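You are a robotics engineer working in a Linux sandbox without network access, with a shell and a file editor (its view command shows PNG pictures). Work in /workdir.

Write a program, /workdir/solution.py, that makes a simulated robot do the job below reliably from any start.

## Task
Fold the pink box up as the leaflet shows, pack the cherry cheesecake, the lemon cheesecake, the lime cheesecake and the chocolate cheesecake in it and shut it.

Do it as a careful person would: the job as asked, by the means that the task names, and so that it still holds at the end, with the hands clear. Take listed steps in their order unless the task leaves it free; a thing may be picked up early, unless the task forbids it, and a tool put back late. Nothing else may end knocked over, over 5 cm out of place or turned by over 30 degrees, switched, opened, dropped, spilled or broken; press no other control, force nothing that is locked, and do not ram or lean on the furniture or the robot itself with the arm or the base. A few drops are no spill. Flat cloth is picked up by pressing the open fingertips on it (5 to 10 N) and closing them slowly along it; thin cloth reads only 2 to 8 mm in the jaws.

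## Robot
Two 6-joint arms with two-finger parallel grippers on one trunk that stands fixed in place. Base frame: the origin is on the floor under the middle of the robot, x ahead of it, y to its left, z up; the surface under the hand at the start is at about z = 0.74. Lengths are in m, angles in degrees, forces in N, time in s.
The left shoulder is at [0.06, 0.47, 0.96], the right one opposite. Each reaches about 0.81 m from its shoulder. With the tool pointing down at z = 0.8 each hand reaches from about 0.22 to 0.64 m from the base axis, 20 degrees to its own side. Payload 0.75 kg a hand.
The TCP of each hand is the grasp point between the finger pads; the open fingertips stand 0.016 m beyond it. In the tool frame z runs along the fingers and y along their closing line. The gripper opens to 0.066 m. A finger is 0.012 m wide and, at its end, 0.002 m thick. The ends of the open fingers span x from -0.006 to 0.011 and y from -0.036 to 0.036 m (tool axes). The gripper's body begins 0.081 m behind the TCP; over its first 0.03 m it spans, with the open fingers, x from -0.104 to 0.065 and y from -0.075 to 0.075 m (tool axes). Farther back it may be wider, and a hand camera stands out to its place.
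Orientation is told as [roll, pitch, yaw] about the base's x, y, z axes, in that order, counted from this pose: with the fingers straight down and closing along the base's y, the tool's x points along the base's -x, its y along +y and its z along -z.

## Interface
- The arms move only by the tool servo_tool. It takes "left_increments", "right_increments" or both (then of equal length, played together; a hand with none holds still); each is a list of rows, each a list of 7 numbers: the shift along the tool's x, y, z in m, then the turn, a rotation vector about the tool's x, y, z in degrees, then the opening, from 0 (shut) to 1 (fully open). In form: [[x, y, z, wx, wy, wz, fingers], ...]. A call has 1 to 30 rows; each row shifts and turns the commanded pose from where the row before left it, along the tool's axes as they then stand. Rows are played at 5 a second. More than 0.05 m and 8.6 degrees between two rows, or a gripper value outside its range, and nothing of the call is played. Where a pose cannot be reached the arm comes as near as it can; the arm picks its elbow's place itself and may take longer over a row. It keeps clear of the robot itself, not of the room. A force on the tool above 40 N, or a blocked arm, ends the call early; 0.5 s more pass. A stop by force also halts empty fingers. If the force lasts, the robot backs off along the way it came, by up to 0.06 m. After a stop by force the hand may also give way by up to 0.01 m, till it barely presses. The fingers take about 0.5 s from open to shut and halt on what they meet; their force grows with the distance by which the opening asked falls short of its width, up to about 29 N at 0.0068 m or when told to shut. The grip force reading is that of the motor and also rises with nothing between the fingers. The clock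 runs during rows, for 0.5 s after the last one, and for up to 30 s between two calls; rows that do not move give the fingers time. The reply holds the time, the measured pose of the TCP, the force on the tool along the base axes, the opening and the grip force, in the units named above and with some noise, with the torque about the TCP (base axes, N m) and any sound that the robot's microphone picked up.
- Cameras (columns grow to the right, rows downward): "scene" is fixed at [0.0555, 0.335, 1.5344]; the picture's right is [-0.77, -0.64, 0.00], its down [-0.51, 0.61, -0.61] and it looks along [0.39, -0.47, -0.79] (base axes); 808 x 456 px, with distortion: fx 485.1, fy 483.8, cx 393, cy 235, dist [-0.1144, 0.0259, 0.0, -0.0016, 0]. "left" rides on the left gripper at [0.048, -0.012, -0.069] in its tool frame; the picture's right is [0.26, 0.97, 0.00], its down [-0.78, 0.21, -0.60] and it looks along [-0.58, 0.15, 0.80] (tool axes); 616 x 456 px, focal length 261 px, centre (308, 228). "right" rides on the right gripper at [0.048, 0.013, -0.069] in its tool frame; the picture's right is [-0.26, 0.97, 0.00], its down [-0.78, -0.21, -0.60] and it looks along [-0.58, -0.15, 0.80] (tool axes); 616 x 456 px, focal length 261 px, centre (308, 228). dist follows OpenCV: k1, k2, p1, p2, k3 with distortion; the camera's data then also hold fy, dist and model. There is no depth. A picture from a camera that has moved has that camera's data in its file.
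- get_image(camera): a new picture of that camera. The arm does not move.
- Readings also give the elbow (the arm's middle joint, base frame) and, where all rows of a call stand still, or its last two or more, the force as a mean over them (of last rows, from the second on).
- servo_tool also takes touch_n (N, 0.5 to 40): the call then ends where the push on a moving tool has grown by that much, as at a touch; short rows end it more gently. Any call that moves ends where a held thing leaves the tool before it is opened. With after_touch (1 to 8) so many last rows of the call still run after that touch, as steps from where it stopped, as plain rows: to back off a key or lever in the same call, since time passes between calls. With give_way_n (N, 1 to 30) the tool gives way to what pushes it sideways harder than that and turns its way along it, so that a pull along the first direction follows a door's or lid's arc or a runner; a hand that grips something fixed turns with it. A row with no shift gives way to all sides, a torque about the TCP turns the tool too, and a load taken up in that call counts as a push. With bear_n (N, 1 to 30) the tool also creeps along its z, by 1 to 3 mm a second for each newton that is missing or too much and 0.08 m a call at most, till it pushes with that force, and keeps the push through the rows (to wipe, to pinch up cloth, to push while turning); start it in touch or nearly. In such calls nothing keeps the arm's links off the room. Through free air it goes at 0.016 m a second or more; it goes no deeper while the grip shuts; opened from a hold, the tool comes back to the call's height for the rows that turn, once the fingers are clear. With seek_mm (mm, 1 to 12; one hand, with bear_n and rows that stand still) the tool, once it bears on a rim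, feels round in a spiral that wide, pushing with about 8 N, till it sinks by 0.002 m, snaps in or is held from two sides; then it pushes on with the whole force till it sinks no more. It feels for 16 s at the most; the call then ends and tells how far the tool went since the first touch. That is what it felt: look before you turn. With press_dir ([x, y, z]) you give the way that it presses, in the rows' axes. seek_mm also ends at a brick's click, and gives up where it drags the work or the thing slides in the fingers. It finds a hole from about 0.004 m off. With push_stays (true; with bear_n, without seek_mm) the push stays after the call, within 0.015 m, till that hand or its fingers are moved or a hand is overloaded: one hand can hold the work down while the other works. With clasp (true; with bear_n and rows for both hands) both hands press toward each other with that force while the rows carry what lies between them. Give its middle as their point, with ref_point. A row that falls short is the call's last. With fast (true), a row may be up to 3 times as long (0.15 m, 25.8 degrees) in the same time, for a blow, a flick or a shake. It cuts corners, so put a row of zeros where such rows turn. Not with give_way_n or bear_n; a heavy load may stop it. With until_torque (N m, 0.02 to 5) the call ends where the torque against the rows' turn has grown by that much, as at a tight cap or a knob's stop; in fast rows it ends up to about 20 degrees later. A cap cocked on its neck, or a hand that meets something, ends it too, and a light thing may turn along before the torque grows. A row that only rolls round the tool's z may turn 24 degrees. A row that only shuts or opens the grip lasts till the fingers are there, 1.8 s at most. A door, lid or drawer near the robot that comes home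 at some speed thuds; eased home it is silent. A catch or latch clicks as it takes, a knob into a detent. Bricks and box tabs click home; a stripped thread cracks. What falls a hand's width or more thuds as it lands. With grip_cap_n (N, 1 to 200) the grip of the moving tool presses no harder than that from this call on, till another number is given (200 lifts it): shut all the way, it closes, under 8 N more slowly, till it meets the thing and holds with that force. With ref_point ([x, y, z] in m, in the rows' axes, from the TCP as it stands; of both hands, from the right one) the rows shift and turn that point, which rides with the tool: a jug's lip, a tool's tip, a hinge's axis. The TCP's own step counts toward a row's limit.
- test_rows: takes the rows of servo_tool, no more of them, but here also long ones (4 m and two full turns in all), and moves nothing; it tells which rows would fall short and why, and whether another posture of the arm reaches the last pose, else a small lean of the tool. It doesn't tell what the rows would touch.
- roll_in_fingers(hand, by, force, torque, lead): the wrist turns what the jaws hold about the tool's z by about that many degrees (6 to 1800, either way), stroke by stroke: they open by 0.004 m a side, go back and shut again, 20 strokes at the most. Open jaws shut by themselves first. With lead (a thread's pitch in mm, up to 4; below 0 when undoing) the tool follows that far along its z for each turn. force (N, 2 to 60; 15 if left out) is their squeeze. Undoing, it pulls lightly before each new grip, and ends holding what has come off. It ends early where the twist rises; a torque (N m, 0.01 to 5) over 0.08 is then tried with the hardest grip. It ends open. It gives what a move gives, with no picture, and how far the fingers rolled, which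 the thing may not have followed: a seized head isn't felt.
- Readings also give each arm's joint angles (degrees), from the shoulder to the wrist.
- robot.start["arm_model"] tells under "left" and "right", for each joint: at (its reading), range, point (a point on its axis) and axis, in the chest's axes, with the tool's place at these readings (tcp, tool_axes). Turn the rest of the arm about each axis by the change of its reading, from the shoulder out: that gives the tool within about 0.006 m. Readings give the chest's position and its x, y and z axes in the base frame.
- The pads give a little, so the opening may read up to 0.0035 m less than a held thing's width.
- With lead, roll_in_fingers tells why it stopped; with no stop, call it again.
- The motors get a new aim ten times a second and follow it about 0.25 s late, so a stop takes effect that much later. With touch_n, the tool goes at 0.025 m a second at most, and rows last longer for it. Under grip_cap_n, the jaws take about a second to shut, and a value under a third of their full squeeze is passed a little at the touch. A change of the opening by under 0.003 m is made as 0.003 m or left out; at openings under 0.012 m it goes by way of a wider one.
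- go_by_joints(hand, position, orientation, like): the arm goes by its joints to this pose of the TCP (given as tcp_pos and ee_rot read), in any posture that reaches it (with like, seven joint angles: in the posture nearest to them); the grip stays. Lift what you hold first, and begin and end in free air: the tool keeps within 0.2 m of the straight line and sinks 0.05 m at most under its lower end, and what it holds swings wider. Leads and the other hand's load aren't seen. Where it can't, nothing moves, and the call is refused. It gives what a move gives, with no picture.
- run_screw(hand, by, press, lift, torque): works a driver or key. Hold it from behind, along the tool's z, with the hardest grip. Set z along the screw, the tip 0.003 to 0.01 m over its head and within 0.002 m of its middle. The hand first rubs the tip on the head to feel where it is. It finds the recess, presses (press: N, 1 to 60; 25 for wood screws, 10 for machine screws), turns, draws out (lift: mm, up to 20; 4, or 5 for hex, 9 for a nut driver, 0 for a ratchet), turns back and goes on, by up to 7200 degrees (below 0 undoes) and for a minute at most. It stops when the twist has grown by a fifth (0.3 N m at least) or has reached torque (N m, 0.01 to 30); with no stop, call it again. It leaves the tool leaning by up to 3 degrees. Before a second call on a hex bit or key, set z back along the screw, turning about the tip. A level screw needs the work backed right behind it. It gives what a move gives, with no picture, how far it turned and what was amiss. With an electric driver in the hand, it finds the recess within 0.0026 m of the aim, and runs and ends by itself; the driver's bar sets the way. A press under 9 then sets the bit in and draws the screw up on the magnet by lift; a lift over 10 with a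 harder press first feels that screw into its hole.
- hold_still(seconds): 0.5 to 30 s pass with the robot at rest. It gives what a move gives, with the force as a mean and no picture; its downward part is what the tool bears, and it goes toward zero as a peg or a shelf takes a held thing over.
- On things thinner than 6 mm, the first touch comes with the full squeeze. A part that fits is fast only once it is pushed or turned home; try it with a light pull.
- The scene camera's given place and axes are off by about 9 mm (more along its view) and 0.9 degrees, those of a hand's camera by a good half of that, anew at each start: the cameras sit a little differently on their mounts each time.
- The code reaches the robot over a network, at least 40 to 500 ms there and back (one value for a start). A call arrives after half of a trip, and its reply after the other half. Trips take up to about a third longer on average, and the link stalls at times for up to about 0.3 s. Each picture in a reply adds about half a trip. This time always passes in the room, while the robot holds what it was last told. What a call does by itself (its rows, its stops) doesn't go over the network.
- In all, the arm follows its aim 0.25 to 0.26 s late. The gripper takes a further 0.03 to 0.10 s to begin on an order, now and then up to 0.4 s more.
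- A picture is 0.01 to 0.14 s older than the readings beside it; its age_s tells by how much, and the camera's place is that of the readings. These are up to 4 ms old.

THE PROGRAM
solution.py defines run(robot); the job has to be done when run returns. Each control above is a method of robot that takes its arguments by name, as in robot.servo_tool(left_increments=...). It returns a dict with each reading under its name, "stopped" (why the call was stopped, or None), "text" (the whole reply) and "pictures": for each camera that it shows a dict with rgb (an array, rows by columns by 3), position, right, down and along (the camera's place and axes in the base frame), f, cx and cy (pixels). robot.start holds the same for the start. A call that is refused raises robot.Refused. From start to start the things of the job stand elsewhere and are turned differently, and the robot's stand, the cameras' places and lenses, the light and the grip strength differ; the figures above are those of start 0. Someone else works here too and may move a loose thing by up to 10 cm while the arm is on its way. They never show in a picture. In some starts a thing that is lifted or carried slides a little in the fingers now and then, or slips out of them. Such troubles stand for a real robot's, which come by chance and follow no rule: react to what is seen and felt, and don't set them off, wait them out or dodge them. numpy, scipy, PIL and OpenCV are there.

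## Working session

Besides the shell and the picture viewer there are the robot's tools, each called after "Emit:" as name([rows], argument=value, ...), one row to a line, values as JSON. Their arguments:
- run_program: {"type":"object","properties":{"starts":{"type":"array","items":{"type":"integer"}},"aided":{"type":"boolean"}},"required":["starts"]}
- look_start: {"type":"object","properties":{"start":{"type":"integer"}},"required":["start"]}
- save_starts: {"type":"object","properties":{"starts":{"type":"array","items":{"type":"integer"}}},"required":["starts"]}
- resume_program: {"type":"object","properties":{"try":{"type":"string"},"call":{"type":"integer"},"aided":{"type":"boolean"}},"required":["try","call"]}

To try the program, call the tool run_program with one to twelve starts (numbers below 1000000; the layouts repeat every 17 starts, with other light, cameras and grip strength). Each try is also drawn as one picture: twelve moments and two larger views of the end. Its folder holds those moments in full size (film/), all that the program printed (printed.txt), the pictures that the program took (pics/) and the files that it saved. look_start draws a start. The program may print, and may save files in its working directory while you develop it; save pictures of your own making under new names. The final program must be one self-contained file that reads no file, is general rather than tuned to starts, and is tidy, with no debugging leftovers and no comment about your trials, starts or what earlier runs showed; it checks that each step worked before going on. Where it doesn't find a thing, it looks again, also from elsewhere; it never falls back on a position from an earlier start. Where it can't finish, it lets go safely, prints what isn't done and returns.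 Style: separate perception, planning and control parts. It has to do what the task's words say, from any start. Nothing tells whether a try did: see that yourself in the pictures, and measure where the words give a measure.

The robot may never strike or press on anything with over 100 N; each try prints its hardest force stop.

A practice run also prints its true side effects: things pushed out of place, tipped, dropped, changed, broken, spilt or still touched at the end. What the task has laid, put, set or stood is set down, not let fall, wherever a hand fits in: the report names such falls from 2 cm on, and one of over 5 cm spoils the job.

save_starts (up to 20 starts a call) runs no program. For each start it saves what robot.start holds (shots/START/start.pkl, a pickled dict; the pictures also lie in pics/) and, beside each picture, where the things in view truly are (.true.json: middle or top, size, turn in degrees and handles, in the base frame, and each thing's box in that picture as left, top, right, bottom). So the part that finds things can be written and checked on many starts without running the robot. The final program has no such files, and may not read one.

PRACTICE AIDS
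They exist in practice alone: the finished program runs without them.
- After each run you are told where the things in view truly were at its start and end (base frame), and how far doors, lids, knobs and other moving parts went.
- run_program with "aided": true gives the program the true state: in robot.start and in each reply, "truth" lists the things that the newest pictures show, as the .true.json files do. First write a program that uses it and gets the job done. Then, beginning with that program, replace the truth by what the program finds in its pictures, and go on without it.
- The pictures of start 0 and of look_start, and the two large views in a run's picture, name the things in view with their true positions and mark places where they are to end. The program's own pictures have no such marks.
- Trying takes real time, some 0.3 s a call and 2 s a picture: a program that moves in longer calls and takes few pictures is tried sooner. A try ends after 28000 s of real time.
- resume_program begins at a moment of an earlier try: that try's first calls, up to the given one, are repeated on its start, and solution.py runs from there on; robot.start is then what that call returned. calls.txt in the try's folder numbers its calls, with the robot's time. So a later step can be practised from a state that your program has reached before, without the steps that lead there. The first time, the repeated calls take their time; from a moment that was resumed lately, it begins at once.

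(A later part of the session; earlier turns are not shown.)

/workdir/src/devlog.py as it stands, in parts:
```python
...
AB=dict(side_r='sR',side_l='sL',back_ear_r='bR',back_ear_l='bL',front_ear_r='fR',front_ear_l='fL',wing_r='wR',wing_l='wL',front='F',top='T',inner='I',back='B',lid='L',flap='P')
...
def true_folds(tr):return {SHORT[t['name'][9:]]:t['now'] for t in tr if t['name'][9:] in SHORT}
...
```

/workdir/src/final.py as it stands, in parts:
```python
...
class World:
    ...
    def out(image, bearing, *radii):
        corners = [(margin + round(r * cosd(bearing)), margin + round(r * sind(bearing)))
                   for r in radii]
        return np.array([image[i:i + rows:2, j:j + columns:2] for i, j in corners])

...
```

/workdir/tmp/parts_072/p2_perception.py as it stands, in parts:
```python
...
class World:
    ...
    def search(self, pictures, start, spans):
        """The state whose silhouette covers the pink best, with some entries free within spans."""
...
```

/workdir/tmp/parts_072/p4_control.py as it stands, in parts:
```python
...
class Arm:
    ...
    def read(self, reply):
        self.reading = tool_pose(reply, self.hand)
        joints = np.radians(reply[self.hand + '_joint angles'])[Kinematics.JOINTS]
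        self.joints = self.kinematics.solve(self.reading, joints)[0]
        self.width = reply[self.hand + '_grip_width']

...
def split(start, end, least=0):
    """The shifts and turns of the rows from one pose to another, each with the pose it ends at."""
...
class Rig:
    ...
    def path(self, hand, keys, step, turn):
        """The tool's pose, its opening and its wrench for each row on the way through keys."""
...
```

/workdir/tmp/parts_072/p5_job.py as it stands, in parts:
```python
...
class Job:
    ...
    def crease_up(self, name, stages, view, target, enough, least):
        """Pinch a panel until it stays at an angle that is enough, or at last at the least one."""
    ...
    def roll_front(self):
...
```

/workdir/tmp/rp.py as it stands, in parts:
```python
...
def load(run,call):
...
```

```bash
cd /workdir; head -3 solution.py; sed -n '/^class World/,$p' src/parts/p2_perception.py; sed -n '/^def rest_angle/,/^class /p;/^class Blank/,$p' src/parts/p1_models.py; ls runs/073_start318/*.pkl runs/073_start310/job*.pkl | grep job
```

```text
import sys;sys.path.insert(0,'/workdir/src')
import devlog,numpy as np
from final import *
class World:
    """One Kalman filter for the arms' errors, the cameras' mounts, the box's place and its folds.

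    Each arm has fixed offsets of its joints and offsets that wander as its posture changes.
    """

    OFFSETS = {'left': slice(0, 6), 'right': slice(6, 12)}
    WANDER = {'left': slice(12, 18), 'right': slice(18, 24)}
    MOUNT = {'left': slice(24, 30), 'right': slice(30, 36), 'scene': slice(36, 42)}
    PLACE = [42, 43, 44]
    FOLDS = 45
    WANDER_SIZE = np.radians([0.25, 0.25, 0.3, 0.45, 0.45, 0.4])
    REACHES = (40, 30, 20, 12, 8, 5, 3, 2.5)

    def __init__(self, start, arms):
        self.arms = arms
        self.scene = camera_pose(start['pictures']['scene'])
        self.last_seen = {hand: arms[hand].joints for hand in HANDS}
        self.board = None
        self.cakes = {}                      # flavour -> the middle of a loose cake's top
        self.packed = {}                     # flavour -> the same of a packed one, in the box frame
        self.held = None                     # the frame of a cake's top in the left tool's
        self.state = np.zeros(self.FOLDS + BLANK.count)
        spread = np.full(len(self.state), 1e-4)
        for hand in HANDS:
            spread[self.OFFSETS[hand]] = np.radians([1.5, 1.2, 1.2, 3, 3, 3])
            spread[self.WANDER[hand]] = self.WANDER_SIZE
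            spread[self.MOUNT[hand]] = 0.004, 0.004, 0.007, 0.006, 0.006, 0.006
        spread[self.MOUNT['scene']] = 0.01, 0.01, 0.01, 0.012, 0.012, 0.012
        self.covariance = np.diag(spread ** 2)

    @property
    def place(self):
        return self.state[self.PLACE]

    @property
    def box(self):
        return on_table(self.place)

    @property
    def folds(self):
        return self.state[self.FOLDS:].copy()

    def angle(self, *names):
        """The sum of these folds, in degrees."""
        return float(np.degrees(sum(self.folds[BLANK.index[name]] for name in names)))

    def reset(self, index, value, spread):
        self.state[index] = value
        self.covariance[index] = self.covariance[:, index] = 0
        self.covariance[index, index] = spread ** 2

    def expect(self, spread, **degrees):
        """Folds were changed, and are now thought to be at these angles."""
        for name, angle in degrees.items():
            self.reset(self.FOLDS + BLANK.index[name], np.radians(angle), np.radians(spread))

    def loosen(self, spread, *names):
        """Folds may have changed by about so many degrees."""
        indices = [self.FOLDS + BLANK.index[name] for name in names]
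        self.covariance[indices, indices] += np.radians(spread) ** 2

    def nudge(self, shift, turn, place=None):
        """The box may have moved by about so many millimetres and degrees, or was put at a place."""
        self.covariance[self.PLACE, self.PLACE] += np.array([shift * MM] * 2 + [np.radians(turn)]) ** 2
        if place is not None:
            self.state[self.PLACE] = place

    def memory(self, hand, joints):
        """How much of the wandering offsets still holds at these joints."""
        return np.exp(-norm(joints - self.last_seen[hand]) / 1.2)

    def offsets(self, hand, joints):
        """True joint angles less their readings."""
        wander = self.state[self.WANDER[hand]] * self.memory(hand, joints)
        return self.state[self.OFFSETS[hand]] + wander

    def tool(self, hand):
        arm = self.arms[hand]
        return arm.kinematics.forward(arm.joints + self.offsets(hand, arm.joints))

    def camera(self, picture, state=None):
        """The true pose of a picture's camera, and its change with the state."""
        state, name = self.state if state is None else state, picture.camera
        jacobian = np.zeros((6, len(state)))
        given = self.scene
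        if name in HANDS:
            joints = picture.joints + state[self.OFFSETS[name]] + state[self.WANDER[name]]
            tool, axes, points = self.arms[name].kinematics.links(joints)
            given = tool @ self.arms[name].mount
        error = state[self.MOUNT[name]]
        camera = given @ pose(rot(error[3:]), error[:3])
        jacobian[:, self.MOUNT[name]] = np.kron(np.eye(2), given[:3, :3])
        if name in HANDS:
            by_joint = np.vstack([np.cross(axes, camera[:3, 3] - points).T, axes.T])
            jacobian[:, self.OFFSETS[name]] = jacobian[:, self.WANDER[name]] = by_joint
        return camera, jacobian

    def picture(self, camera, data):
        """Prepare a new picture, letting the folds creep and its arm's offsets wander first."""
        picture = Picture(camera, data)
        for name in list(BLANK.panels)[1:]:
            self.loosen(np.clip(self.angle(name) / 30, 0.1, 1), name)
        if camera in HANDS:
            arm, wander = self.arms[camera], self.WANDER[camera]
            picture.joints = arm.kinematics.solve(
                camera_pose(data) @ inverse(arm.mount), arm.joints)[0]
            kept = self.memory(camera, arm.joints)
            self.state[wander] *= kept
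            self.covariance[wander] *= kept
            self.covariance[:, wander] *= kept
            self.covariance[wander, wander] += np.diag(
                self.WANDER_SIZE ** 2 * (1 - kept ** 2) + np.radians(0.03) ** 2)
            self.last_seen[camera] = arm.joints
        self.sort_pixels(picture)
        return picture

    def sort_pixels(self, picture):
        view = inverse(self.camera(picture)[0])
        cakes = [pose(position=top) for top in self.cake_tops().values()]
        cakes += [] if self.held is None else [self.tool('left') @ self.held]
        picture.sort_pixels([apply(view, part) for hand in HANDS for part in self.robot_parts(hand)],
                            [apply(view @ cake, CAKE_HULL) for cake in cakes],
                            view @ self.box @ BLANK.frames(self.folds))

    def over_board(self, point):
        return self.board is None or bool(np.all(
            np.abs(apply(inverse(on_table(self.board)), point)[:2]) < np.array(BOARD_SIZE[:2]) * MM / 2))

    def is_packed(self, top):
        return any(norm(apply(self.box, packed) - top) < 0.025 for packed in self.packed.values())

    def cake_tops(self):
        return {**self.cakes, **{name: apply(self.box, top) for name, top in self.packed.items()}}

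    def robot_parts(self, hand):
        """Convex pieces that cover an arm and its gripper."""
        arm, block = self.arms[hand], cuboid(*[(-45, 45)] * 3)
        shoulder, elbow, _, wrist = arm.kinematics.links(arm.joints)[2][1:5]
        return [apply(self.tool(hand), piece) for piece in hand_parts(hand, arm.width)] + [
            np.vstack([block + elbow, block + end]) for end in (shoulder, wrist)]

    def fit_mount(self, picture):
        """Correct a hand camera's mount by where it shows its own open fingers."""
        arm, mount = self.arms[picture.camera], self.MOUNT[picture.camera]
        points, along, away = finger_edges(arm.width)
        red = np.ascontiguousarray(picture.colour[..., 0])

        def pixels(error, shift=0):
            view = inverse(arm.mount @ pose(rot(error[3:]), error[:3]))
            return picture.pixel(apply(view, points + shift))

        def measure(state, reach):
            error = state[mount]
            pixel = pixels(error)
            tangent = pixels(error, 0.01 * along) - pixel
            normal = unit(np.c_[tangent[:, 1], -tangent[:, 0]])
            normal *= np.sign(dot(normal, pixels(error, MM * away) - pixel))[:, None]
            steps = np.arange(-reach - 3, reach + 3.01, 0.5)
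            line = picture.sample(red, pixel[:, None] + steps[:, None] * normal[:, None])
            at = np.arange(6, len(steps) - 6)
            rise = np.log((line[:, at + 4] + 10) / (line[:, at - 4] + 10)) * (line[:, at + 4] > 60)
            best = rise.argmax(1)
            window = line[np.arange(len(best))[:, None], best[:, None] + np.arange(13)]
            finger = (window - window[:, -1:]) / (window[:, :1] - window[:, -1:] + 1e-6)
            jacobian = np.zeros((len(points), len(state)))
            jacobian[:, mount] = np.transpose(
                [dot(pixels(error + change) - pixel, normal) / 1e-6 for change in np.eye(6) * 1e-6])
            offset = steps[best] + 0.5 * np.clip(finger, 0, 1).sum(1) - 0.25
            return jacobian, offset, 1.0 * (rise.max(1) > 0.45)

        state, covariance, left = robust_update(
            self.state, self.covariance, self.state, measure, (45, 30, 20, 12, 6, 3), 0.6)
        good = np.mean(left < 0.8) > 0.6
        if good:
            self.state, self.covariance = state, covariance
        return good

    def silhouettes(self, pictures, cameras, state):
        frames = on_table(state[self.PLACE]) @ BLANK.frames(state[self.FOLDS:])
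        return [picture.silhouette(inverse(camera) @ frames)
                for picture, camera in zip(pictures, cameras)]

    def fit(self, pictures, start=None, reach=20):
        """Fit the card's outline to the pictures' edges."""
        lines = {}

        def measure_one(picture, state, reach):
            camera, by_state = self.camera(picture, state)
            box, frames = on_table(state[self.PLACE]), BLANK.frames(state[self.FOLDS:])
            line = lines[picture] = outline(picture, inverse(box) @ camera, frames)
            point, across = apply(box, line.point), line.across @ box[:3, :3].T
            jacobian = -np.c_[across, np.cross(point - camera[:3, 3], across)] @ by_state
            jacobian[:, self.PLACE] = np.c_[across[:, :2], np.cross(line.point, line.across)[:, 2]]
            pivots, axes = BLANK.hinges(frames)
            swing = np.cross(axes, line.point[:, None] - pivots)
            jacobian[:, self.FOLDS:] = dot(swing, line.across[:, None]) * BLANK.carried_by[line.panel]
            return (jacobian * line.gain[:, None], *edge_offsets(picture, line, reach))

        def measure(state, reach):
            return map(np.concatenate, zip(*(measure_one(p, state, reach) for p in pictures)))

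        state, covariance, left = robust_update(
            self.state, self.covariance, self.state if start is None else start, measure,
            [r for r in self.REACHES if r <= reach], 1.2)
        in_the_open = np.concatenate([
            line.outer & p.lit(line.pixel[:, None] + [[-2.5], [2.5]] * line.normal[:, None]).all(1)
            for p, line in lines.items()])
        tolerance = np.maximum(1.5, MM * np.concatenate([line.gain for line in lines.values()]))
        masks = self.silhouettes(pictures, [self.camera(p, state)[0] for p in pictures], state)
        votes = np.concatenate([p.evidence[mask > 0] for p, mask in zip(pictures, masks)])
        core = np.concatenate([p.core(mask, lines[p]) for p, mask in zip(pictures, masks)])
        return Fit(state, covariance, int(in_the_open.sum()),
                   int(np.sum(in_the_open & (left < tolerance))), float(votes.sum()),
                   float(np.sum(core < -0.5) / max(1, np.sum(np.abs(core) > 0.5))))

    def search(self, pictures, start, spans):
        """The state whose silhouette covers the pink best, with some entries free within spans."""
        indices, (low, high) = list(spans), np.array(list(spans.values())).T
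        cameras = [self.camera(picture, start)[0] for picture in pictures]
        random = np.random.default_rng(0)

        def filled(values):
            state = start.copy()
            state[indices] = values
            return state

        def cover(values):
            masks = self.silhouettes(pictures, cameras, filled(values))
            departure = np.abs((values - start[indices]) / (high - low)).sum()
            return sum(p.evidence[m > 0].sum() for p, m in zip(pictures, masks)) - 10 * departure

        count = min(12 * len(spans) ** 2 + 12, 240)
        tried = np.vstack([start[indices], random.uniform(low, high, (count, len(spans)))])
        scores = np.array([cover(values) for values in tried])
        for scale in 0.17 * 0.65 ** np.arange(8):
            best = np.argsort(-scores)[:2 + len(spans)]
            new = tried[random.choice(best, count // 3)]
            changed = random.uniform(size=new.shape) < max(0.5, 3 / len(spans))
            new += changed * random.normal(size=new.shape) * scale * (high - low)
            new = np.clip(new, low, high)
            tried = np.vstack([tried[best], new])
            scores = np.r_[scores[best], [cover(values) for values in new]]
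        return filled(tried[np.argmax(scores)]), scores.max()

    def around(self, shift, turn):
        """Spans of the box's place within so many millimetres and degrees."""
        sizes = shift * MM, shift * MM, np.radians(turn)
        return {i: (self.state[i] - size, self.state[i] + size) for i, size in zip(self.PLACE, sizes)}

    def adopt(self, fit):
        if fit.good:
            self.state, self.covariance = fit.state, fit.covariance
        return fit.good

    def refit(self, pictures, guess, indices):
        """Fit from a guess, without what was believed about some entries of the state."""
        before = self.state.copy(), self.covariance.copy()
        for index in indices:
            self.reset(index, guess[index], 0.15 if index >= self.PLACE[2] else 0.03)
        fit = self.fit(pictures, guess, 30)
        self.state, self.covariance = before
        return fit

    def follow(self, pictures, doubts=None, anywhere=False):
        """Update the box from pictures; doubts gives the range of folds that may be far off."""
        spans = {self.FOLDS + BLANK.index[name]: np.radians(span)
                 for name, span in (doubts or {}).items()}
        fit = self.fit(pictures)
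        if spans and fit.good:
            guess, cover = self.search(pictures, fit.state, spans)
            changed = [i for i in spans if abs(guess[i] - fit.state[i]) > np.radians(6)]
            if changed and cover > fit.cover + 15:
                fit = fit.or_else(self.refit(pictures, guess, changed), 0)
        free = {*self.PLACE, *self.FOLDS + np.flatnonzero(np.abs(self.folds) > np.radians(5))}
        if not (fit.sure if anywhere else fit.good):
            fit = fit.or_else(self.refit(pictures, self.state, free), 25)
        return self.adopt(self.fit_widely(pictures, fit, spans, {*free, *spans}) if anywhere else fit)

    def fit_widely(self, pictures, fit, spans, free):
        """Try to better an unsure fit from other places of the box and other angles within spans."""
        def from_elsewhere(shift, turn):
            guess = self.search(pictures, self.state, {**self.around(shift, turn), **spans})[0]
            return self.refit(pictures, guess, free)

        if not fit.sure:
            fit = fit.or_else(from_elsewhere(30, 10), 25)
        if not fit.good:
            fit = from_elsewhere(130, 45)
        for index, span in spans.items():
            for angle in np.linspace(*span, 6) if fit.good and not fit.sure else ():
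                guess = fit.state.copy()
                guess[index] = angle
                fit = fit.or_else(self.refit(pictures, guess, free), 20)
        return fit

    def align(self, picture):
        """Fit the first picture of a camera whose pose is still several degrees off."""
        guess = self.search([picture], self.state, self.around(50, 12))[0]
        return self.adopt(self.fit([picture], guess, 30))

    def find_blank(self, pictures, cell=0.005):
        """Search the whole table for the flat blank."""
        grid, votes = level_grid(TABLE, (0.1, -0.75), (0.85, 0.5), cell), 0
        for picture in pictures:
            points = apply(inverse(self.camera(picture)[0]), grid)
            pixels = picture.pixel(points) / Picture.SHRINK
            votes += picture.shows(points) * picture.sample(picture.evidence, pixels)
        template = np.zeros((131, 131), np.float32)
        for piece in BLANK.pieces:
            cv2.fillConvexPoly(template, np.int32(np.round(piece.corners[:, ::-1] / cell + 65)), 1)
        guess = self.state.copy()
        guess[self.PLACE] = best_match(grid, votes, template, range(0, 360, 3))[0]
        return self.adopt(self.refit(pictures, guess, self.PLACE))


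def level_grid(height, low, high, cell):
    axes = [np.arange(a, b, cell) for a, b in zip(low, high)]
    return np.stack(np.meshgrid(*axes, [height], indexing='ij'), -1)[:, :, 0]


def best_match(grid, votes, template, turns):
    """The place (x, y, yaw) at which a square template gathers the most votes, and how many."""
    best, middle = (None, -np.inf), (len(template) - 1) / 2
    for turn in turns:
        turned = cv2.warpAffine(template, cv2.getRotationMatrix2D((middle, middle), turn, 1),
                                template.shape)
        score = cv2.filter2D(np.float32(votes), -1, turned, borderType=cv2.BORDER_CONSTANT)
        peak = np.unravel_index(score.argmax(), score.shape)
        if score[peak] > best[1]:
            best = np.r_[grid[peak][:2], np.radians(turn)], score[peak]
    return best


def plan_view(picture, camera, height, low, high, cell):
    """A level plane's points, their log colours, and which of them are in the open."""
    grid = level_grid(height, low, high, cell)
    points = apply(inverse(camera), grid)
    pixels = picture.pixel(points)
    clear = picture.shows(points) & (picture.sample(picture.robot, pixels) < 0.5)
    return grid, np.log(picture.sample(picture.colour, pixels) + 6), clear


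def find_board(views, cell=0.004):
    """The place of the blue-grey board from (picture, camera) views, or None."""
    votes = 0
    for picture, camera in views:
        grid, colour, clear = plan_view(picture, camera, TABLE + BOARD_SIZE[2] * MM,
                                        (0.15, -0.2), (0.72, 0.36), cell)
        if clear.sum() > 3000:
            clear &= colour[..., 1] > np.median(colour[..., 1][clear]) - 0.7
            blue = colour @ [-1, -1, 2] - 3 * np.maximum(0, colour @ [1, -2, 1] - 0.15)
            votes += clear * np.clip((blue - np.percentile(blue[clear], 35) - 0.75) / 0.3, -1, 1)
    if np.isscalar(votes):
        return None
    x, y = np.meshgrid(*[np.arange(-48, 49) * cell / MM] * 2, indexing='ij')
    beyond = np.maximum(np.abs(x) - BOARD_SIZE[0] / 2, np.abs(y) - BOARD_SIZE[1] / 2)
    template = np.where(beyond < 0, 1.0, -1.0 * (beyond < 16)) / np.sum(beyond < 0)
    place, score = best_match(grid, votes, np.float32(template), range(-90, 90, 2))
    return place if score > 0.45 else None


Sighting = namedtuple('Sighting', 'score top tint')


def find_cakes(picture, camera, height, low=(0.2, -0.3), high=(0.72, 0.36)):
    """The rings of cream at a height, the clearest first, with their toppings' colour against it."""
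    grid, colour, clear = plan_view(picture, camera, height, low, high, MM)
    rows, columns = clear.shape
    margin, bearings = 32, np.arange(24) * 15
    green = np.pad(cv2.GaussianBlur(colour[..., 1], (0, 0), 0.8), margin)
    blue = np.pad(cv2.GaussianBlur(colour[..., 2], (0, 0), 1.3), margin)
    clear = np.pad(clear, margin)

    def out(image, bearing, *radii):
        corners = [(margin + round(r * cosd(bearing)), margin + round(r * sind(bearing)))
                   for r in radii]
        return np.array([image[i:i + rows:2, j:j + columns:2] for i, j in corners])

    total = seen = 0
    for bearing in bearings:
        edge = out(green, bearing, 19, 21, 23).max(0) - out(green, bearing, 25, 27, 29).min(0)
        topping = out(blue, bearing, 19, 21, 23).max(0) - out(blue, bearing, 11, 14).min(0)
        visible = out(clear, bearing, 20, 28).all(0)
        total = total + visible * np.clip(np.minimum(edge, topping) / 0.25, -1, 1)
        seen = seen + visible
    score = cv2.GaussianBlur(np.float32(total / np.maximum(seen, 20)), (0, 0), 1)

    colour = np.pad(colour, ((margin, margin), (margin, margin), (0, 0)))
    radius = np.hypot(*np.ogrid[-margin:margin + 1, -margin:margin + 1])
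    middle, ring, sightings = radius < 15, np.abs(radius - 20.5) < 0.8, []
    while score.max() > 0.5:
        i, j = np.unravel_index(score.argmax(), score.shape)
        patch = np.s_[2 * i:2 * (i + margin) + 1, 2 * j:2 * (j + margin) + 1]
        topping, cream = (colour[patch][part & clear[patch]] for part in (middle, ring))
        if len(topping) > 0.4 * middle.sum() and len(cream) > 20:
            tints = topping - np.median(cream, axis=0)
            paleness = tints[:, 2] - tints[:, :2].max(1)                 # high where it is glossy
            tint = np.median(tints[paleness <= np.percentile(paleness, 20)], axis=0)
            sightings.append(Sighting(float(score[i, j]), grid[2 * i, 2 * j], tint))
        cv2.circle(score, (int(j), int(i)), 20, 0, -1)
    return sightings


def flavour_of(tint):
    """Which cake has a topping of this log colour against its cream."""
    known = {'cherry': (-0.3, -1.15), 'lemon': (-0.1, -0.2), 'lime': (-0.5, -0.27),
             'chocolate': (-1.15, -1.4)}
    weights = np.array([[2, -2], [1, 0]])
    return min(known, key=lambda name: norm(weights @ (tint[:2] - known[name])))


def fit_rim(picture, camera, guess, up=UP):
    """The middle of a cake's top from the edge of its cream, and the share of it that was seen."""
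    bearings = np.arange(60)[:, None] * 6
    first = unit(np.cross(up, [1, 0, 0]))
    spokes = cosd(bearings) * first + sind(bearings) * np.cross(up, first)
    green = np.ascontiguousarray(picture.colour[..., 1])

    def measure(top, reach):
        steps = np.arange(-reach - 1, reach + 1.01, 0.25)
        points = top + (CREAM_RADIUS + steps)[:, None] * spokes[:, None] * MM
        pixels = picture.pixel(apply(inverse(camera), points))
        line = picture.sample(green, pixels)
        drop = (line[:, :-4] - line[:, 4:]) / (line.max(1, keepdims=True) + 10)
        near_peak = np.abs(np.arange(drop.shape[1]) - drop.argmax(1)[:, None]) <= 3
        weight = np.maximum(drop, 0) ** 2 * near_peak + 1e-9
        clear = picture.inside(pixels).all(1) & (picture.sample(picture.robot, pixels).max(1) < 0.5)
        ray = top + CREAM_RADIUS * MM * spokes - camera[:3, 3]
        jacobian = (spokes - up * (dot(ray, spokes) / (ray @ up))[:, None]) / MM
        return jacobian, weight @ steps[2:-2] / weight.sum(1), 1.0 * (clear & (drop.max(1) > 0.08))

    guess = np.array(guess, float)
    top, _, left = robust_update(guess, np.diag([0.02, 0.02, 0.004]) ** 2, guess, measure,
                                 (5, 4, 3, 2), 1.0)
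    return top, float(np.mean(left < 0.6))
class Blank:
    """The card as rigid panels on hinges. Its folds are a vector of angles, one for each panel."""

    SLOTS = [[(s * 26.5, -75), (s * 63, -75), (s * 63, -70), (s * 26.5, -70)] for s in (1, -1)]

    def __init__(self):
        self.panels = blank_panels()
        self.index = {name: i for i, name in enumerate(self.panels)}
        self.count = len(self.panels)
        self.carried_by = np.zeros((self.count, self.count))
        self.pieces, rim = [], []
        for i, panel in enumerate(self.panels.values()):
            if panel.parent:
                self.carried_by[i] = self.carried_by[self.index[panel.parent]]
                self.carried_by[i, i] = 1
            for polygon in panel.pieces:
                corners, outward, rows = self.border(i, polygon, hole=False)
                limits = np.r_[dot(outward[:, :2], corners), CARD * MM, 0]
                self.pieces.append(Piece(i, np.vstack([outward, UP, -UP]), limits, corners))
                rim += rows
        for slot in self.SLOTS:
            rim += self.border(0, slot, hole=True)[2]
        self.rim = [np.array(column) for column in zip(*rim)]
        beside = self.rim[1] * [1, 1, 0] + self.rim[3] * 0.2 * MM + UP * CARD / 2 * MM
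        self.is_cut = self.gap(self.frames(self.folds()), beside) > 0

    @staticmethod
    def border(panel, polygon, hole):
        """A polygon's corners, its edges' normals, and samples along the edges of both faces."""
        corners = np.array(polygon, float) * MM
        following = np.roll(corners, -1, axis=0)
        if np.sum(corners[:, 0] * following[:, 1] - corners[:, 1] * following[:, 0]) < 0:
            corners = corners[::-1]
        edges = np.pad(np.roll(corners, -1, axis=0) - corners, ((0, 0), (0, 1)))
        outward = np.cross(unit(edges), UP)
        rows = []
        for corner, edge, out in zip(corners, edges, outward):
            count = max(1, int(norm(edge) / 0.004))
            for part, (height, face) in itertools.product(range(count), ((0, -1), (CARD * MM, 1))):
                point = np.r_[corner, height] + edge * (part + 0.5) / count
                rows.append((panel, point, unit(edge), -out if hole else out, face, hole))
        return corners, outward, rows

    def folds(self, start=None, **degrees):
        """A vector of folds: flat, or as given, with the named ones changed."""
        folds = np.zeros(self.count) if start is None else start.copy()
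        for name, angle in degrees.items():
            folds[self.index[name]] = np.radians(angle)
        return folds

    def frames(self, folds):
        """The motion of each panel from where it lies flat, in the box frame."""
        frames = [np.eye(4)]
        for panel, fold in list(zip(self.panels.values(), folds))[1:]:
            turn = hinged(np.r_[panel.hinge, CARD / 2] * MM, np.r_[panel.axis, 0] * fold)
            frames.append(frames[self.index[panel.parent]] @ turn)
        return np.array(frames)

    def hinges(self, frames):
        """A point on each hinge, and its axis."""
        points = [apply(frame, np.r_[panel.hinge, CARD / 2] * MM)
                  for frame, panel in zip(frames, self.panels.values())]
        axes = [frame[:3, :2] @ panel.axis for frame, panel in zip(frames, self.panels.values())]
        return np.array(points), np.array(axes)

    def frame(self, name, start=None, **degrees):
        return self.frames(self.folds(start, **degrees))[self.index[name]]

    def rim_points(self, frames):
        panel, point = self.rim[:2]
        return np.einsum('nij,nj->ni', frames[panel, :3, :3], point) + frames[panel, :3, 3]

    def cast(self, frames, eye, rays):
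        """How many ray lengths from the eye each ray first meets card (inf for never)."""
        depth = np.full(len(rays), np.inf)
        for piece in self.pieces:
            normals = piece.normals @ frames[piece.panel, :3, :3].T
            slope = rays @ normals.T
            slope[np.abs(slope) < 1e-12] = 1e-12
            crossing = (piece.limits - normals @ (eye - frames[piece.panel, :3, 3])) / slope
            enters = np.where(slope < 0, crossing, 0).max(1)
            leaves = np.where(slope > 0, crossing, np.inf).min(1)
            depth = np.where((enters < leaves) & (enters < depth), enters, depth)
        return depth

    def gap(self, frames, points):
        """Distance of points in the box frame from the card."""
        return np.min([(apply(inverse(frames[piece.panel]), points) @ piece.normals.T
                        - piece.limits).max(1) for piece in self.pieces], axis=0)


BLANK = Blank()
SET = 0.6                                    # the share of a fold, past 12 degrees, that stays


def rest_angle(folded, held=0):
def rest_angle(folded, held=0):
    """The angle to which a crease springs back after it was folded so far for so many seconds."""
    """The angle to which a crease springs back after it was folded so far for so many seconds."""
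    return max(0, (SET + 0.06 * min(1, held / 30) ** 0.6) * (folded - 12))
    return max(0, (SET + 0.06 * min(1, held / 30) ** 0.6) * (folded - 12))
runs/073_start310/job_c0000_t0.0_step.pkl
runs/073_start310/job_c0010_t22.4_step.pkl
runs/073_start310/job_c0116_t302.6_step.pkl
runs/073_start310/job_c0167_t462.7_step.pkl
runs/073_start310/job_c0215_t576.6_step.pkl
runs/073_start310/job_c0269_t696.1_step.pkl
runs/073_start318/job_c0000_t0.0_step.pkl
runs/073_start318/job_c0010_t19.9_step.pkl
runs/073_start318/job_c0127_t353.2_step.pkl
runs/073_start318/job_c0178_t514.8_step.pkl
runs/073_start318/job_c0235_t648.1_step.pkl
runs/073_start318/job_c0284_t759.6_step.pkl
```

```bash
cd /workdir; sed -n '330,648p' src/parts/p3_planning.py
```

```text
def on_cake(top, tilt, heading, width=None):
    """The left jaws about a cake whose top has its middle at a point, in metres."""
    return leaning(top / MM - GRIP_DEPTH * UP, tilt, heading, width=width, at=(0, 0, -5))


def spot_top(spot):
    return np.r_[spot, CARD + CAKE_HEIGHT - 2.5] * MM


def on_spot(spot, tilt, width=None):
    """The left jaws about a cake on a spot; in the back row the hand keeps off the side wall."""
    return on_cake(spot_top(spot), tilt, 90 - 15 * np.sign(spot[0]) * (spot[1] > 0), width)


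def most_tilt(spot):
    """How far the fingers can lean at a spot without meeting the front wall."""
    return 31 if spot[1] > 0 else 20


Stage = namedtuple('Stage', 'wish folds needs')


def make_stages():
    """For each stage: the best place for the box, its folds, and what the hands have to reach.

    A need is a hand with a list of options, each a list of keys.
    """
    flat = BLANK.folds()
    sides = BLANK.folds(side_l=82, side_r=82)
    ears = BLANK.folds(sides, **dict.fromkeys(EARS, 88))
    raised = BLANK.folds(ears, front=33, inner=20)
    tray = BLANK.folds(ears, front=90, top=80, inner=100)
    back = BLANK.folds(tray, back=35, lid=10)
    scoop, pin = front_scoop(), ('right', [BASE_PINS['right']])

    def pinches(name):
        return 'right', [CREASES[name].extremes()]

    def twists(names, folds):
        return [('right', [TWISTS[name].extremes(folds)]) for name in names]

    def any_of(keys):
        return 'left', [[key] for key in keys]

    rolls = ('left', [[part[-1] for part in front_roll(tilt)] for tilt in (30, 34)])
    front_needs = [('left', [scoop[0] + scoop[1]]), pinches('inner'), pin]
    ear_needs = [any_of(keys) for keys in FRONT_PINS.values()] + twists(EARS, sides)
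    spots = [any_of(on_spot(spot, tilt, CAKE_FREE) for tilt in (10, most_tilt(spot))) for spot in SPOTS]
    return {
        'side_l': Stage((405, -190, 180), flat, [pinches('side_l')]),
        'side_r': Stage((395, -190, 180), flat, [pinches('side_r')]),
        'ears': Stage((365, -180, 183), sides, ear_needs),
        'front': Stage((365, -180, 183), ears, front_needs),
        'roll': Stage((365, -180, 183), raised, [rolls, pin]),
        'lock': Stage((360, -118, 183), tray, [
            ('left', [wall_lever(3)[0]]), ('right', [[on_ridge(-76, 55)]])]),
        'back': Stage((355, -118, 185), tray, [
            ('left', [[on_wall(22, 25), on_wall(85, 36), on_wall(22, 25).on(tipped(TIPPING))]]),
            ('right', [[beyond_flap(345, 30), under_flap(35, 5), under_flap(91, 30)]])]),
        'wings': Stage((355, -118, 185), back,
                       [any_of(BASE_PINS['left'])] + twists(WINGS + ('flap',), back)),
        'pack': Stage((325, -95, 183), back, spots + [
            ('left', [[on_flap(23, 55, 30), on_flap(12, 100), on_lid(0, 3, 32)]]),
            ('left', [[on_front_edge(3).raised(38), on_front_edge(3)]]),
            ('right', [[behind(290, 35, OPEN), behind_lid(90, 10), behind_lid(90, 67),
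                        behind(84, 38, OPEN)]])])}


STAGES = make_stages()


class Planner:
    """Answers what the arms can reach and what is in their way."""

    LONGEST = 0.59                           # from the shoulder to the wrist
    LEAST_SLACK = -0.012                     # what the margins can give up in need
    STAND = (-0.3, -0.6, 0), (0.18, 0.6, 0.833)
    SIDEWAYS = 0.62                          # beyond the stand's ends there may be a wall

    def __init__(self, world):
        self.world, self.arms = world, world.arms

    def joints(self, hand, tool, near):
        """The readings at which the tool truly has a pose."""
        joints, error = self.arms[hand].kinematics.solve(tool, near + self.world.offsets(hand, near))
        if error > 2e-3:
            raise Unreachable(f'the {hand} hand cannot reach {tool[:3, 3].round(2)}')
        return joints - self.world.offsets(hand, joints)

    def posture(self, hand, tool):
        """The readings for a pose, with the forearm unrolled as far as can be."""
        found = []
        for roll in (0, -2.1, 2.1):
            try:
                found.append(self.joints(hand, tool, np.r_[self.arms[hand].joints[:3], 0, 1.2, roll]))
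            except Unreachable:
                continue
            if abs(found[-1][3]) < 1.5:
                break
        if not found:
            raise Unreachable(f'the {hand} hand cannot reach {tool[:3, 3].round(2)}')
        return min(found, key=lambda joints: abs(joints[3]))

    def spare_stretch(self, hand, keys):
        return self.LONGEST - max(norm(self.arms[hand].kinematics.stretch(k.pose)) for k in keys)

    def spare_reach(self, hand, keys):
        """What the arm has to spare on its way through keys, as a length; below 0 if too little."""
        kinematics, spare = self.arms[hand].kinematics, self.spare_stretch(hand, keys)
        if spare < self.LEAST_SLACK:
            return spare
        try:
            joints = self.posture(hand, keys[0].pose)
            for key in keys:
                joints = self.joints(hand, key.pose, joints)
                play = np.minimum(joints - kinematics.low, kinematics.high - joints).min()
                straight_wrist = abs(joints[4]) - np.radians(9)
                spare = min(spare, 0.2 * (min(play, straight_wrist) - np.radians(5)))
        except Unreachable:
            return -1
        return spare

    def room(self, points, cakes=None, board=True):
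        """How far points keep from the stand, the walls, the board and the cakes outside the box."""
        gaps = [cuboid_gap(points, *self.STAND), self.SIDEWAYS - np.abs(points[:, 1])]
        if board and self.world.board is not None:
            half = np.array(BOARD_SIZE) * MM * [0.5, 0.5, 1]
            gaps.append(cuboid_gap(apply(inverse(on_table(self.world.board)), points), -half, half))
        if cakes is None:
            cakes = [top for top in self.world.cakes.values()
                     if norm(top[:2] - self.world.place[:2]) > 0.085]
        for top in cakes:
            beyond = np.c_[norm(points[:, :2] - top[:2]) - CAKE_RADIUS * MM, points[:, 2] - top[2]]
            gaps.append(norm(np.maximum(beyond, 0)) + np.minimum(beyond.max(1), 0))
        return np.min(gaps)

    def hand_points(self, hand, key):
        width = self.arms[hand].width / MM if key.width is None else key.width
        return apply(key.pose, hand_shape(hand, 2 * round(width / 2))[0])

    def slack(self, hand, keys, box, floor):
        """What is to spare, in reach and in room, for keys in a box frame; exact above a floor."""
        keys = [key.on(box) for key in keys]
        slack = self.spare_stretch(hand, keys)
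        for key in keys:
            if slack > floor:
                slack = min(slack, self.room(self.hand_points(hand, key)) - 0.004)
        return min(slack, self.spare_reach(hand, keys)) if slack > floor else slack

    def choose(self, hand, options, box, enough=0.006, floor=-np.inf):
        """The index of the first list of keys with enough slack, else of the one with the most."""
        slacks = []
        for keys in options:
            slacks.append(self.slack(hand, keys, box, max([floor] + slacks)))
            if slacks[-1] >= enough:
                break
        return int(np.argmax(slacks)), max(slacks)

    def pick(self, hand, keys):
        """The best of several keys for the box as it lies."""
        return keys[self.choose(hand, [[key] for key in keys], self.world.box)[0]]

    def station(self, names, places, enough=0.012):
        """The first place with enough slack for some stages, else the best; and its slack.

        Only places count that the box can be slid to.
        """
        def card_room(rim, place):
            return self.room(apply(on_table(place), rim)) - 0.004

        def need_slack(hand, options, place):
            return self.choose(hand, options, on_table(place), enough, best + 0.001)[1]

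        def rim_of(folds):
            return BLANK.rim_points(BLANK.frames(folds))[::3]

        stages, now, rim = [STAGES[name] for name in names], self.world.place, rim_of(self.world.folds)
        tests = [functools.partial(card_room, rim_of(stage.folds)) for stage in stages]
        tests += [functools.partial(need_slack, *need) for stage in stages for need in stage.needs]
        least_room = min(card_room(rim, now) - 0.002, 0)
        best, found = self.LEAST_SLACK, None
        for place in places:
            slack = np.inf
            for test in tests:
                slack = min(slack, test(place))
                if slack <= best + 0.001:
                    tests.insert(0, tests.pop(tests.index(test)))
                    break
            else:
                if all(card_room(rim, p) > least_room for p in np.linspace(now, place, 5)):
                    best, found = slack, place
            if best >= enough:
                break
        return found, best

    def suits(self, name):
        return self.station([name], [self.world.place], 0.002)[1] >= 0.002

    def can_slide(self, hand, key, place):
        """Whether a hand can keep a hold on the box from where it lies to a place."""
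        keys = [k.on(box) for box in (self.world.box, on_table(place)) for k in (key.backed(60), key)]
        return self.slack(hand, keys, np.eye(4), self.LEAST_SLACK) > -0.004

    def places_near(self, name, turning=True):
        """Places for the box about a stage's best one, the nearest first."""
        steps = itertools.product(range(-45, 46, 15), range(-120, 37, 12),
                                  range(-21, 22, 7) if turning else [0])
        ordered = sorted(steps, key=lambda step: norm(np.multiply(step, (1, 1, 3))))
        places = (np.array(ordered) + STAGES[name].wish) * [MM, MM, np.radians(1)]
        yaw = self.world.place[2]
        places[:, 2] = yaw + turning * ((places[:, 2] - yaw + np.pi) % (2 * np.pi) - np.pi)
        return places

    def places_ahead(self, name):
        """Places towards the box's front: straight on if possible, and near a stage's best one."""
        def cost(place, aside, turn):
            return norm(place[:2] / MM - STAGES[name].wish[:2]) / 10 + abs(aside) + 3 * abs(turn)

        found = []
        for ahead, aside, turn in itertools.product(range(20, 150, 8), (0, 20, -20), (0, 8, -8, 16)):
            place = self.world.place + self.world.box[:3, :3] @ [aside * MM, -ahead * MM, np.radians(turn)]
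            found.append((cost(place, aside, turn), place))
        return [place for _, place in sorted(found, key=lambda entry: entry[0])]

    def retreat(self, hand, key):
        """A key back along the fingers, as far as there is reach and room for it."""
        options = [key.backed(distance).raised(rise)
                   for distance, rise in ((60, 0), (45, 15), (30, 15), (15, 15), (0, 0))]
        return options[self.choose(hand, [[option] for option in options], np.eye(4), -0.004)[0]]

    def clearance(self, hand, key, frames):
        """How far a hand at a key keeps from the card, the other hand and everything else."""
        points, other = self.hand_points(hand, key), HANDS[hand == 'left']
        return min(self.room(points), points[:, 2].min() - TABLE,
                   BLANK.gap(frames, apply(inverse(self.world.box), points)).min(),
                   hand_gap(points, other, self.world.tool(other), self.arms[other].width).min())

    def crossing(self, hand, start, end, level, straight):
        """Keys across from start to end at a level, the wrist turning the way its range allows.

        The fingertips go straight, or else the joints do, which also gets past a straight wrist.
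        """
        start, end = (key.raised(max(0, level - key.tip[2]) / MM) for key in (start, end))
        first = self.joints(hand, start.pose, self.arms[hand].aim)
        last = self.posture(hand, end.pose)
        count = int(max(np.abs(last - first).max() / 0.35, norm(end.tip - start.tip) / 0.06)) + 1
        keys, joints = [start], first
        for part in np.linspace(0, 1, count * (1 if straight else 3) + 1)[1:]:
            between = first + part * (last - first)
            key = Key(self.arms[hand].kinematics.forward(between + self.world.offsets(hand, between)),
                      end.width)
            keys.append(key.shifted(*straight * (start.tip + part * (end.tip - start.tip) - key.tip) / MM))
            joints = self.joints(hand, keys[-1].pose, joints)
        return keys

    def route(self, hand, start, end, lowest, straight):
        """Keys up, across and down to a key, on the lowest level at which the way is clear."""
        frames = BLANK.frames(self.world.folds)
        wanted = min([0.025] + [self.clearance(hand, key, frames) - 0.002 for key in (start, end)])
        best, found = -np.inf, None
        bottom = max(min(start.tip[2], end.tip[2]), TABLE + lowest * MM)
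        for level in np.arange(bottom, max(bottom + 0.01, TABLE + 0.33), 0.025):
            try:
                keys = self.crossing(hand, start, end, level, straight)
            except Unreachable:
                continue
            gap = np.inf
            for a, b in zip(keys, keys[1:]):
                half = Key(a.pose, b.width).shifted(*(b.tip - a.tip) / 2 / MM)
                gap = min(gap, self.clearance(hand, half, frames), self.clearance(hand, b, frames))
                if gap <= best:
                    break
            if gap > best:
                best, found = gap, keys
            if best >= wanted:
                break
        if found is None or best < min(0, wanted - 0.01):
            raise Unreachable(f'the {hand} hand has no clear way to {end.tip.round(2)}')
        return found + [end]

    def cake_grasp(self, flavour, tilts):
        """The tilt, the heading and the opening with which the left hand best takes a cake.

        The tilt is to be within the range that suits the cake's spot, or near to it.
        """
        def cost(grasp):
            tilt, heading, width = grasp
            return abs(tilt - np.clip(tilt, *tilts)) + abs(tilt - tilts[0]) / 10 \
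                + abs(heading - outward) / 8 + OPEN - width

        others, frames = self.world.cake_tops(), BLANK.frames(self.world.folds)
        top = others.pop(flavour)
        outward = np.degrees(np.arctan2(*(top - self.arms['left'].kinematics.shoulder)[1::-1]))
        grasps = itertools.product(range(tilts[0] % 3, 56, 3),
                                   outward + np.array([0, 20, -20, 45, -45, 70, -70, 90, -90]), (OPEN, 56))
        best, found = -0.003, None
        for grasp in sorted(grasps, key=cost):
            key = on_cake(top, *grasp)
            points = self.hand_points('left', key)
            gap = min(self.room(points, others.values(), not self.world.over_board(top)),
                      BLANK.gap(frames, apply(inverse(self.world.box), points)).min())
            if gap > best and self.spare_reach('left', [key, key.raised(70)]) > 0:
                best, found = gap, grasp
            if best > 0.004:
                break
        if found is None:
            raise Unreachable(f'the {flavour} cheesecake is out of reach')
        return found

    def spot_tilts(self, spot):
        """The range of tilts with which the left hand reaches a spot in the box."""
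        most = most_tilt(spot)
        for tilt in range(0, most, 2):
            key = on_spot(spot, tilt).on(self.world.box)
            if self.spare_reach('left', [key, key.raised(70)]) > 0.002:
                return tilt, most
        return most, most
```

```bash
cd /workdir; cat > tmp/st1.py <<'E'
import glob,re,pickle,sys
sys.path.insert(0,'/workdir/src')
import devlog
from devlog import true_folds
for d in sorted(glob.glob('/workdir/runs/0[67]*_start*')):
    try:L=open(d+'/out.txt').read().split('\n')
    except: continue
    i=[k for k,l in enumerate(L) if 'STEP roll' in l]
    if not i:continue
    i=i[0]
    def tr(l):
        c=int(l.split()[1][1:])
        try:return true_folds(pickle.load(open(f'{d}/w{c:04d}.pkl','rb'))[4])
        except Exception as e:return {}
    def val(l,k):
        m=re.search(r'E\[.*?\](.*?)(\||OFF|$)',l);m=re.search(r'\b'+k+r'(-?\d+)',m[1]);return int(m[1]) if m else 0
    ear=[k for k,l in enumerate(L) if 'STEP fold the four' in l]
    s0=[l for l in L[:ear[0]] if ' see ' in l][-1] if ear and ear[0]>3 else None
    s=[l for l in L[:i] if ' see ' in l]
    if not s:continue
    t=tr(s[-1])
    j=[k for k,l in enumerate(L) if 'STEP raise the back' in l];j=j[0] if j else len(L)
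    R=L[i:j]
    lock=[re.search(r'w([\d.]+)',l.split('F [')[1])[1] for l in R if re.search(r'm roll_front.lock l',l)][:1]
    npress=sum('press_ridge l' in l for l in R);lev=sum('lever_inner_wall l' in l for l in R)//2
    npin=sum('raise_sides.crease_up.inspect' in l for l in L)
    print(d.split('/')[-1].replace('start',''),'pinches',npin,'after',(val(s0,'sR'),val(s0,'sL')) if s0 else '','roll E',val(s[-1],'sR'),val(s[-1],'sL'),val(s[-1],'I'),'T',*['%s%.0f'%(devlog.AB[k],t[k]) for k in('side_r','side_l','top','inner') if k in t],'gap',*lock,'lever',lev,'press',npress,'SB',sum('SETBACK' in l for l in R))
E
python3 tmp/st1.py
```

```text
061_18 pinches 8 after (82, 81) roll E 81 81 25 T sR81 sL80 T7 I19 gap 10.4 lever 0 press 2 SB 0
061_24 pinches 7 after (82, 82) roll E 82 82 27 T sR81 sL80 T3 I27 gap 11.1 lever 0 press 3 SB 0
061_31 pinches 8 after (82, 85) roll E 82 83 24 T sR81 sL81 T3 I23 gap 8.3 lever 0 press 4 SB 0
062_19 pinches 8 after (82, 81) roll E 80 79 34 T sR80 sL78 T4 I33 gap 21.1 lever 1 press 5 SB 0
062_22 pinches 8 after (82, 81) roll E 82 81 32 T sR81 sL80 T2 I32 gap 13.2 lever 0 press 3 SB 0
062_27 pinches 9 after (82, 81) roll E 82 80 21 T sR82 sL78 T18 I6 gap 16.2 lever 1 press 7 SB 0
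062_29 pinches 9 after (82, 81) roll E 82 81 31 T sR82 sL80 T3 I30 gap 8.3 lever 0 press 3 SB 0
062_32 pinches 9 after (80, 79) roll E 82 79 27 T sR81 sL78 T2 I26 gap 8.0 lever 0 press 3 SB 0
062_34 pinches 9 after (82, 83) roll E 83 83 23 T sR82 sL82 T18 I7 gap 15.8 lever 1 press 5 SB 0
062_37 pinches 8 after (84, 80) roll E 83 81 30 T sR83 sL80 T3 I30 gap 11.6 lever 0 press 2 SB 0
062_40 pinches 9 after (82, 83) roll E 82 82 27 T sR81 sL80 T3 I25 gap 10.3 lever 0 press 5 SB 0
066_111 pinches 9 after (83, 81) roll E 83 81 31 T sR82 sL80 T6 I27 gap 9.7 lever 0 press 2 SB 0
066_114 pinches 9 after (83, 81) roll E 82 81 31 T sR82 sL80 T3 I29 gap 13.4 lever 0 press 2 SB 0
066_35 pinches 10 after (82, 82) roll E 82 82 27 T sR82 sL80 T5 I24 gap 10.4 lever 0 press 2 SB 0
066_36 pinches 9 after (82, 84) roll E 82 85 24 T sR81 sL83 T22 I1 gap 14.7 lever 1 press 3 SB 0
066_38 pinches 8 after (82, 80) roll E 82 80 25 T sR82 sL78 T4 I22 gap 12.8 lever 0 press 2 SB 0
066_41 pinches 9 after (83, 81) roll E 81 82 30 T sR80 sL81 T2 I30 gap 10.3 lever 0 press 2 SB 0
066_42 pinches 11 after (82, 82) roll E 82 83 32 T sR81 sL81 T2 I32 gap 11.7 lever 0 press 3 SB 0
066_44 pinches 9 after (83, 83) roll E 82 82 32 T sR81 sL80 T7 I26 gap 10.1 lever 0 press 5 SB 0
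071_128 pinches 10 after (83, 84) roll E 82 85 28 T sR82 sL83 T2 I28 gap 9.5 lever 0 press 5 SB 0
071_200 pinches 8 after (83, 82) roll E 83 82 27 T sR82 sL80 T1 I27 gap 12.3 lever 0 press 2 SB 0
071_205 pinches 9 after (81, 82) roll E 81 81 26 T sR81 sL79 T6 I23 gap 9.6 lever 0 press 3 SB 0
071_206 pinches 8 after (82, 80) roll E 82 79 29 T sR82 sL78 T3 I27 gap 10.4 lever 0 press 2 SB 0
071_217 pinches 9 after (83, 79) roll E 83 79 30 T sR82 sL78 T6 I26 gap 8.0 lever 0 press 3 SB 0
071_220 pinches 8 after (83, 80) roll E 83 80 27 T sR82 sL79 T2 I28 gap 12.5 lever 0 press 3 SB 0
071_233 pinches 9 after (82, 82) roll E 82 83 22 T sR81 sL81 T22 I1 gap 17.0 lever 1 press 5 SB 0
071_243 pinches 9 after (82, 80) roll E 82 80 30 T sR82 sL80 I28 gap 10.5 lever 0 press 5 SB 0
073_310 pinches 8 after (83, 81) roll E 83 81 28 T sR82 sL80 T10 I20 gap 8.4 lever 0 press 3 SB 0
073_312 pinches 9 after (81, 83) roll E 82 82 23 T sR81 sL81 T14 I11 gap 8.3 lever 0 press 3 SB 0
073_318 pinches 9 after (82, 83) roll E 82 83 22 T sR82 sL82 T20 I4 gap 16.0 lever 1 press 1 SB 0
073_319 pinches 9 after (82, 81) roll E 82 82 26 T sR81 sL80 T7 I21 gap lever 0 press 0 SB 2
```

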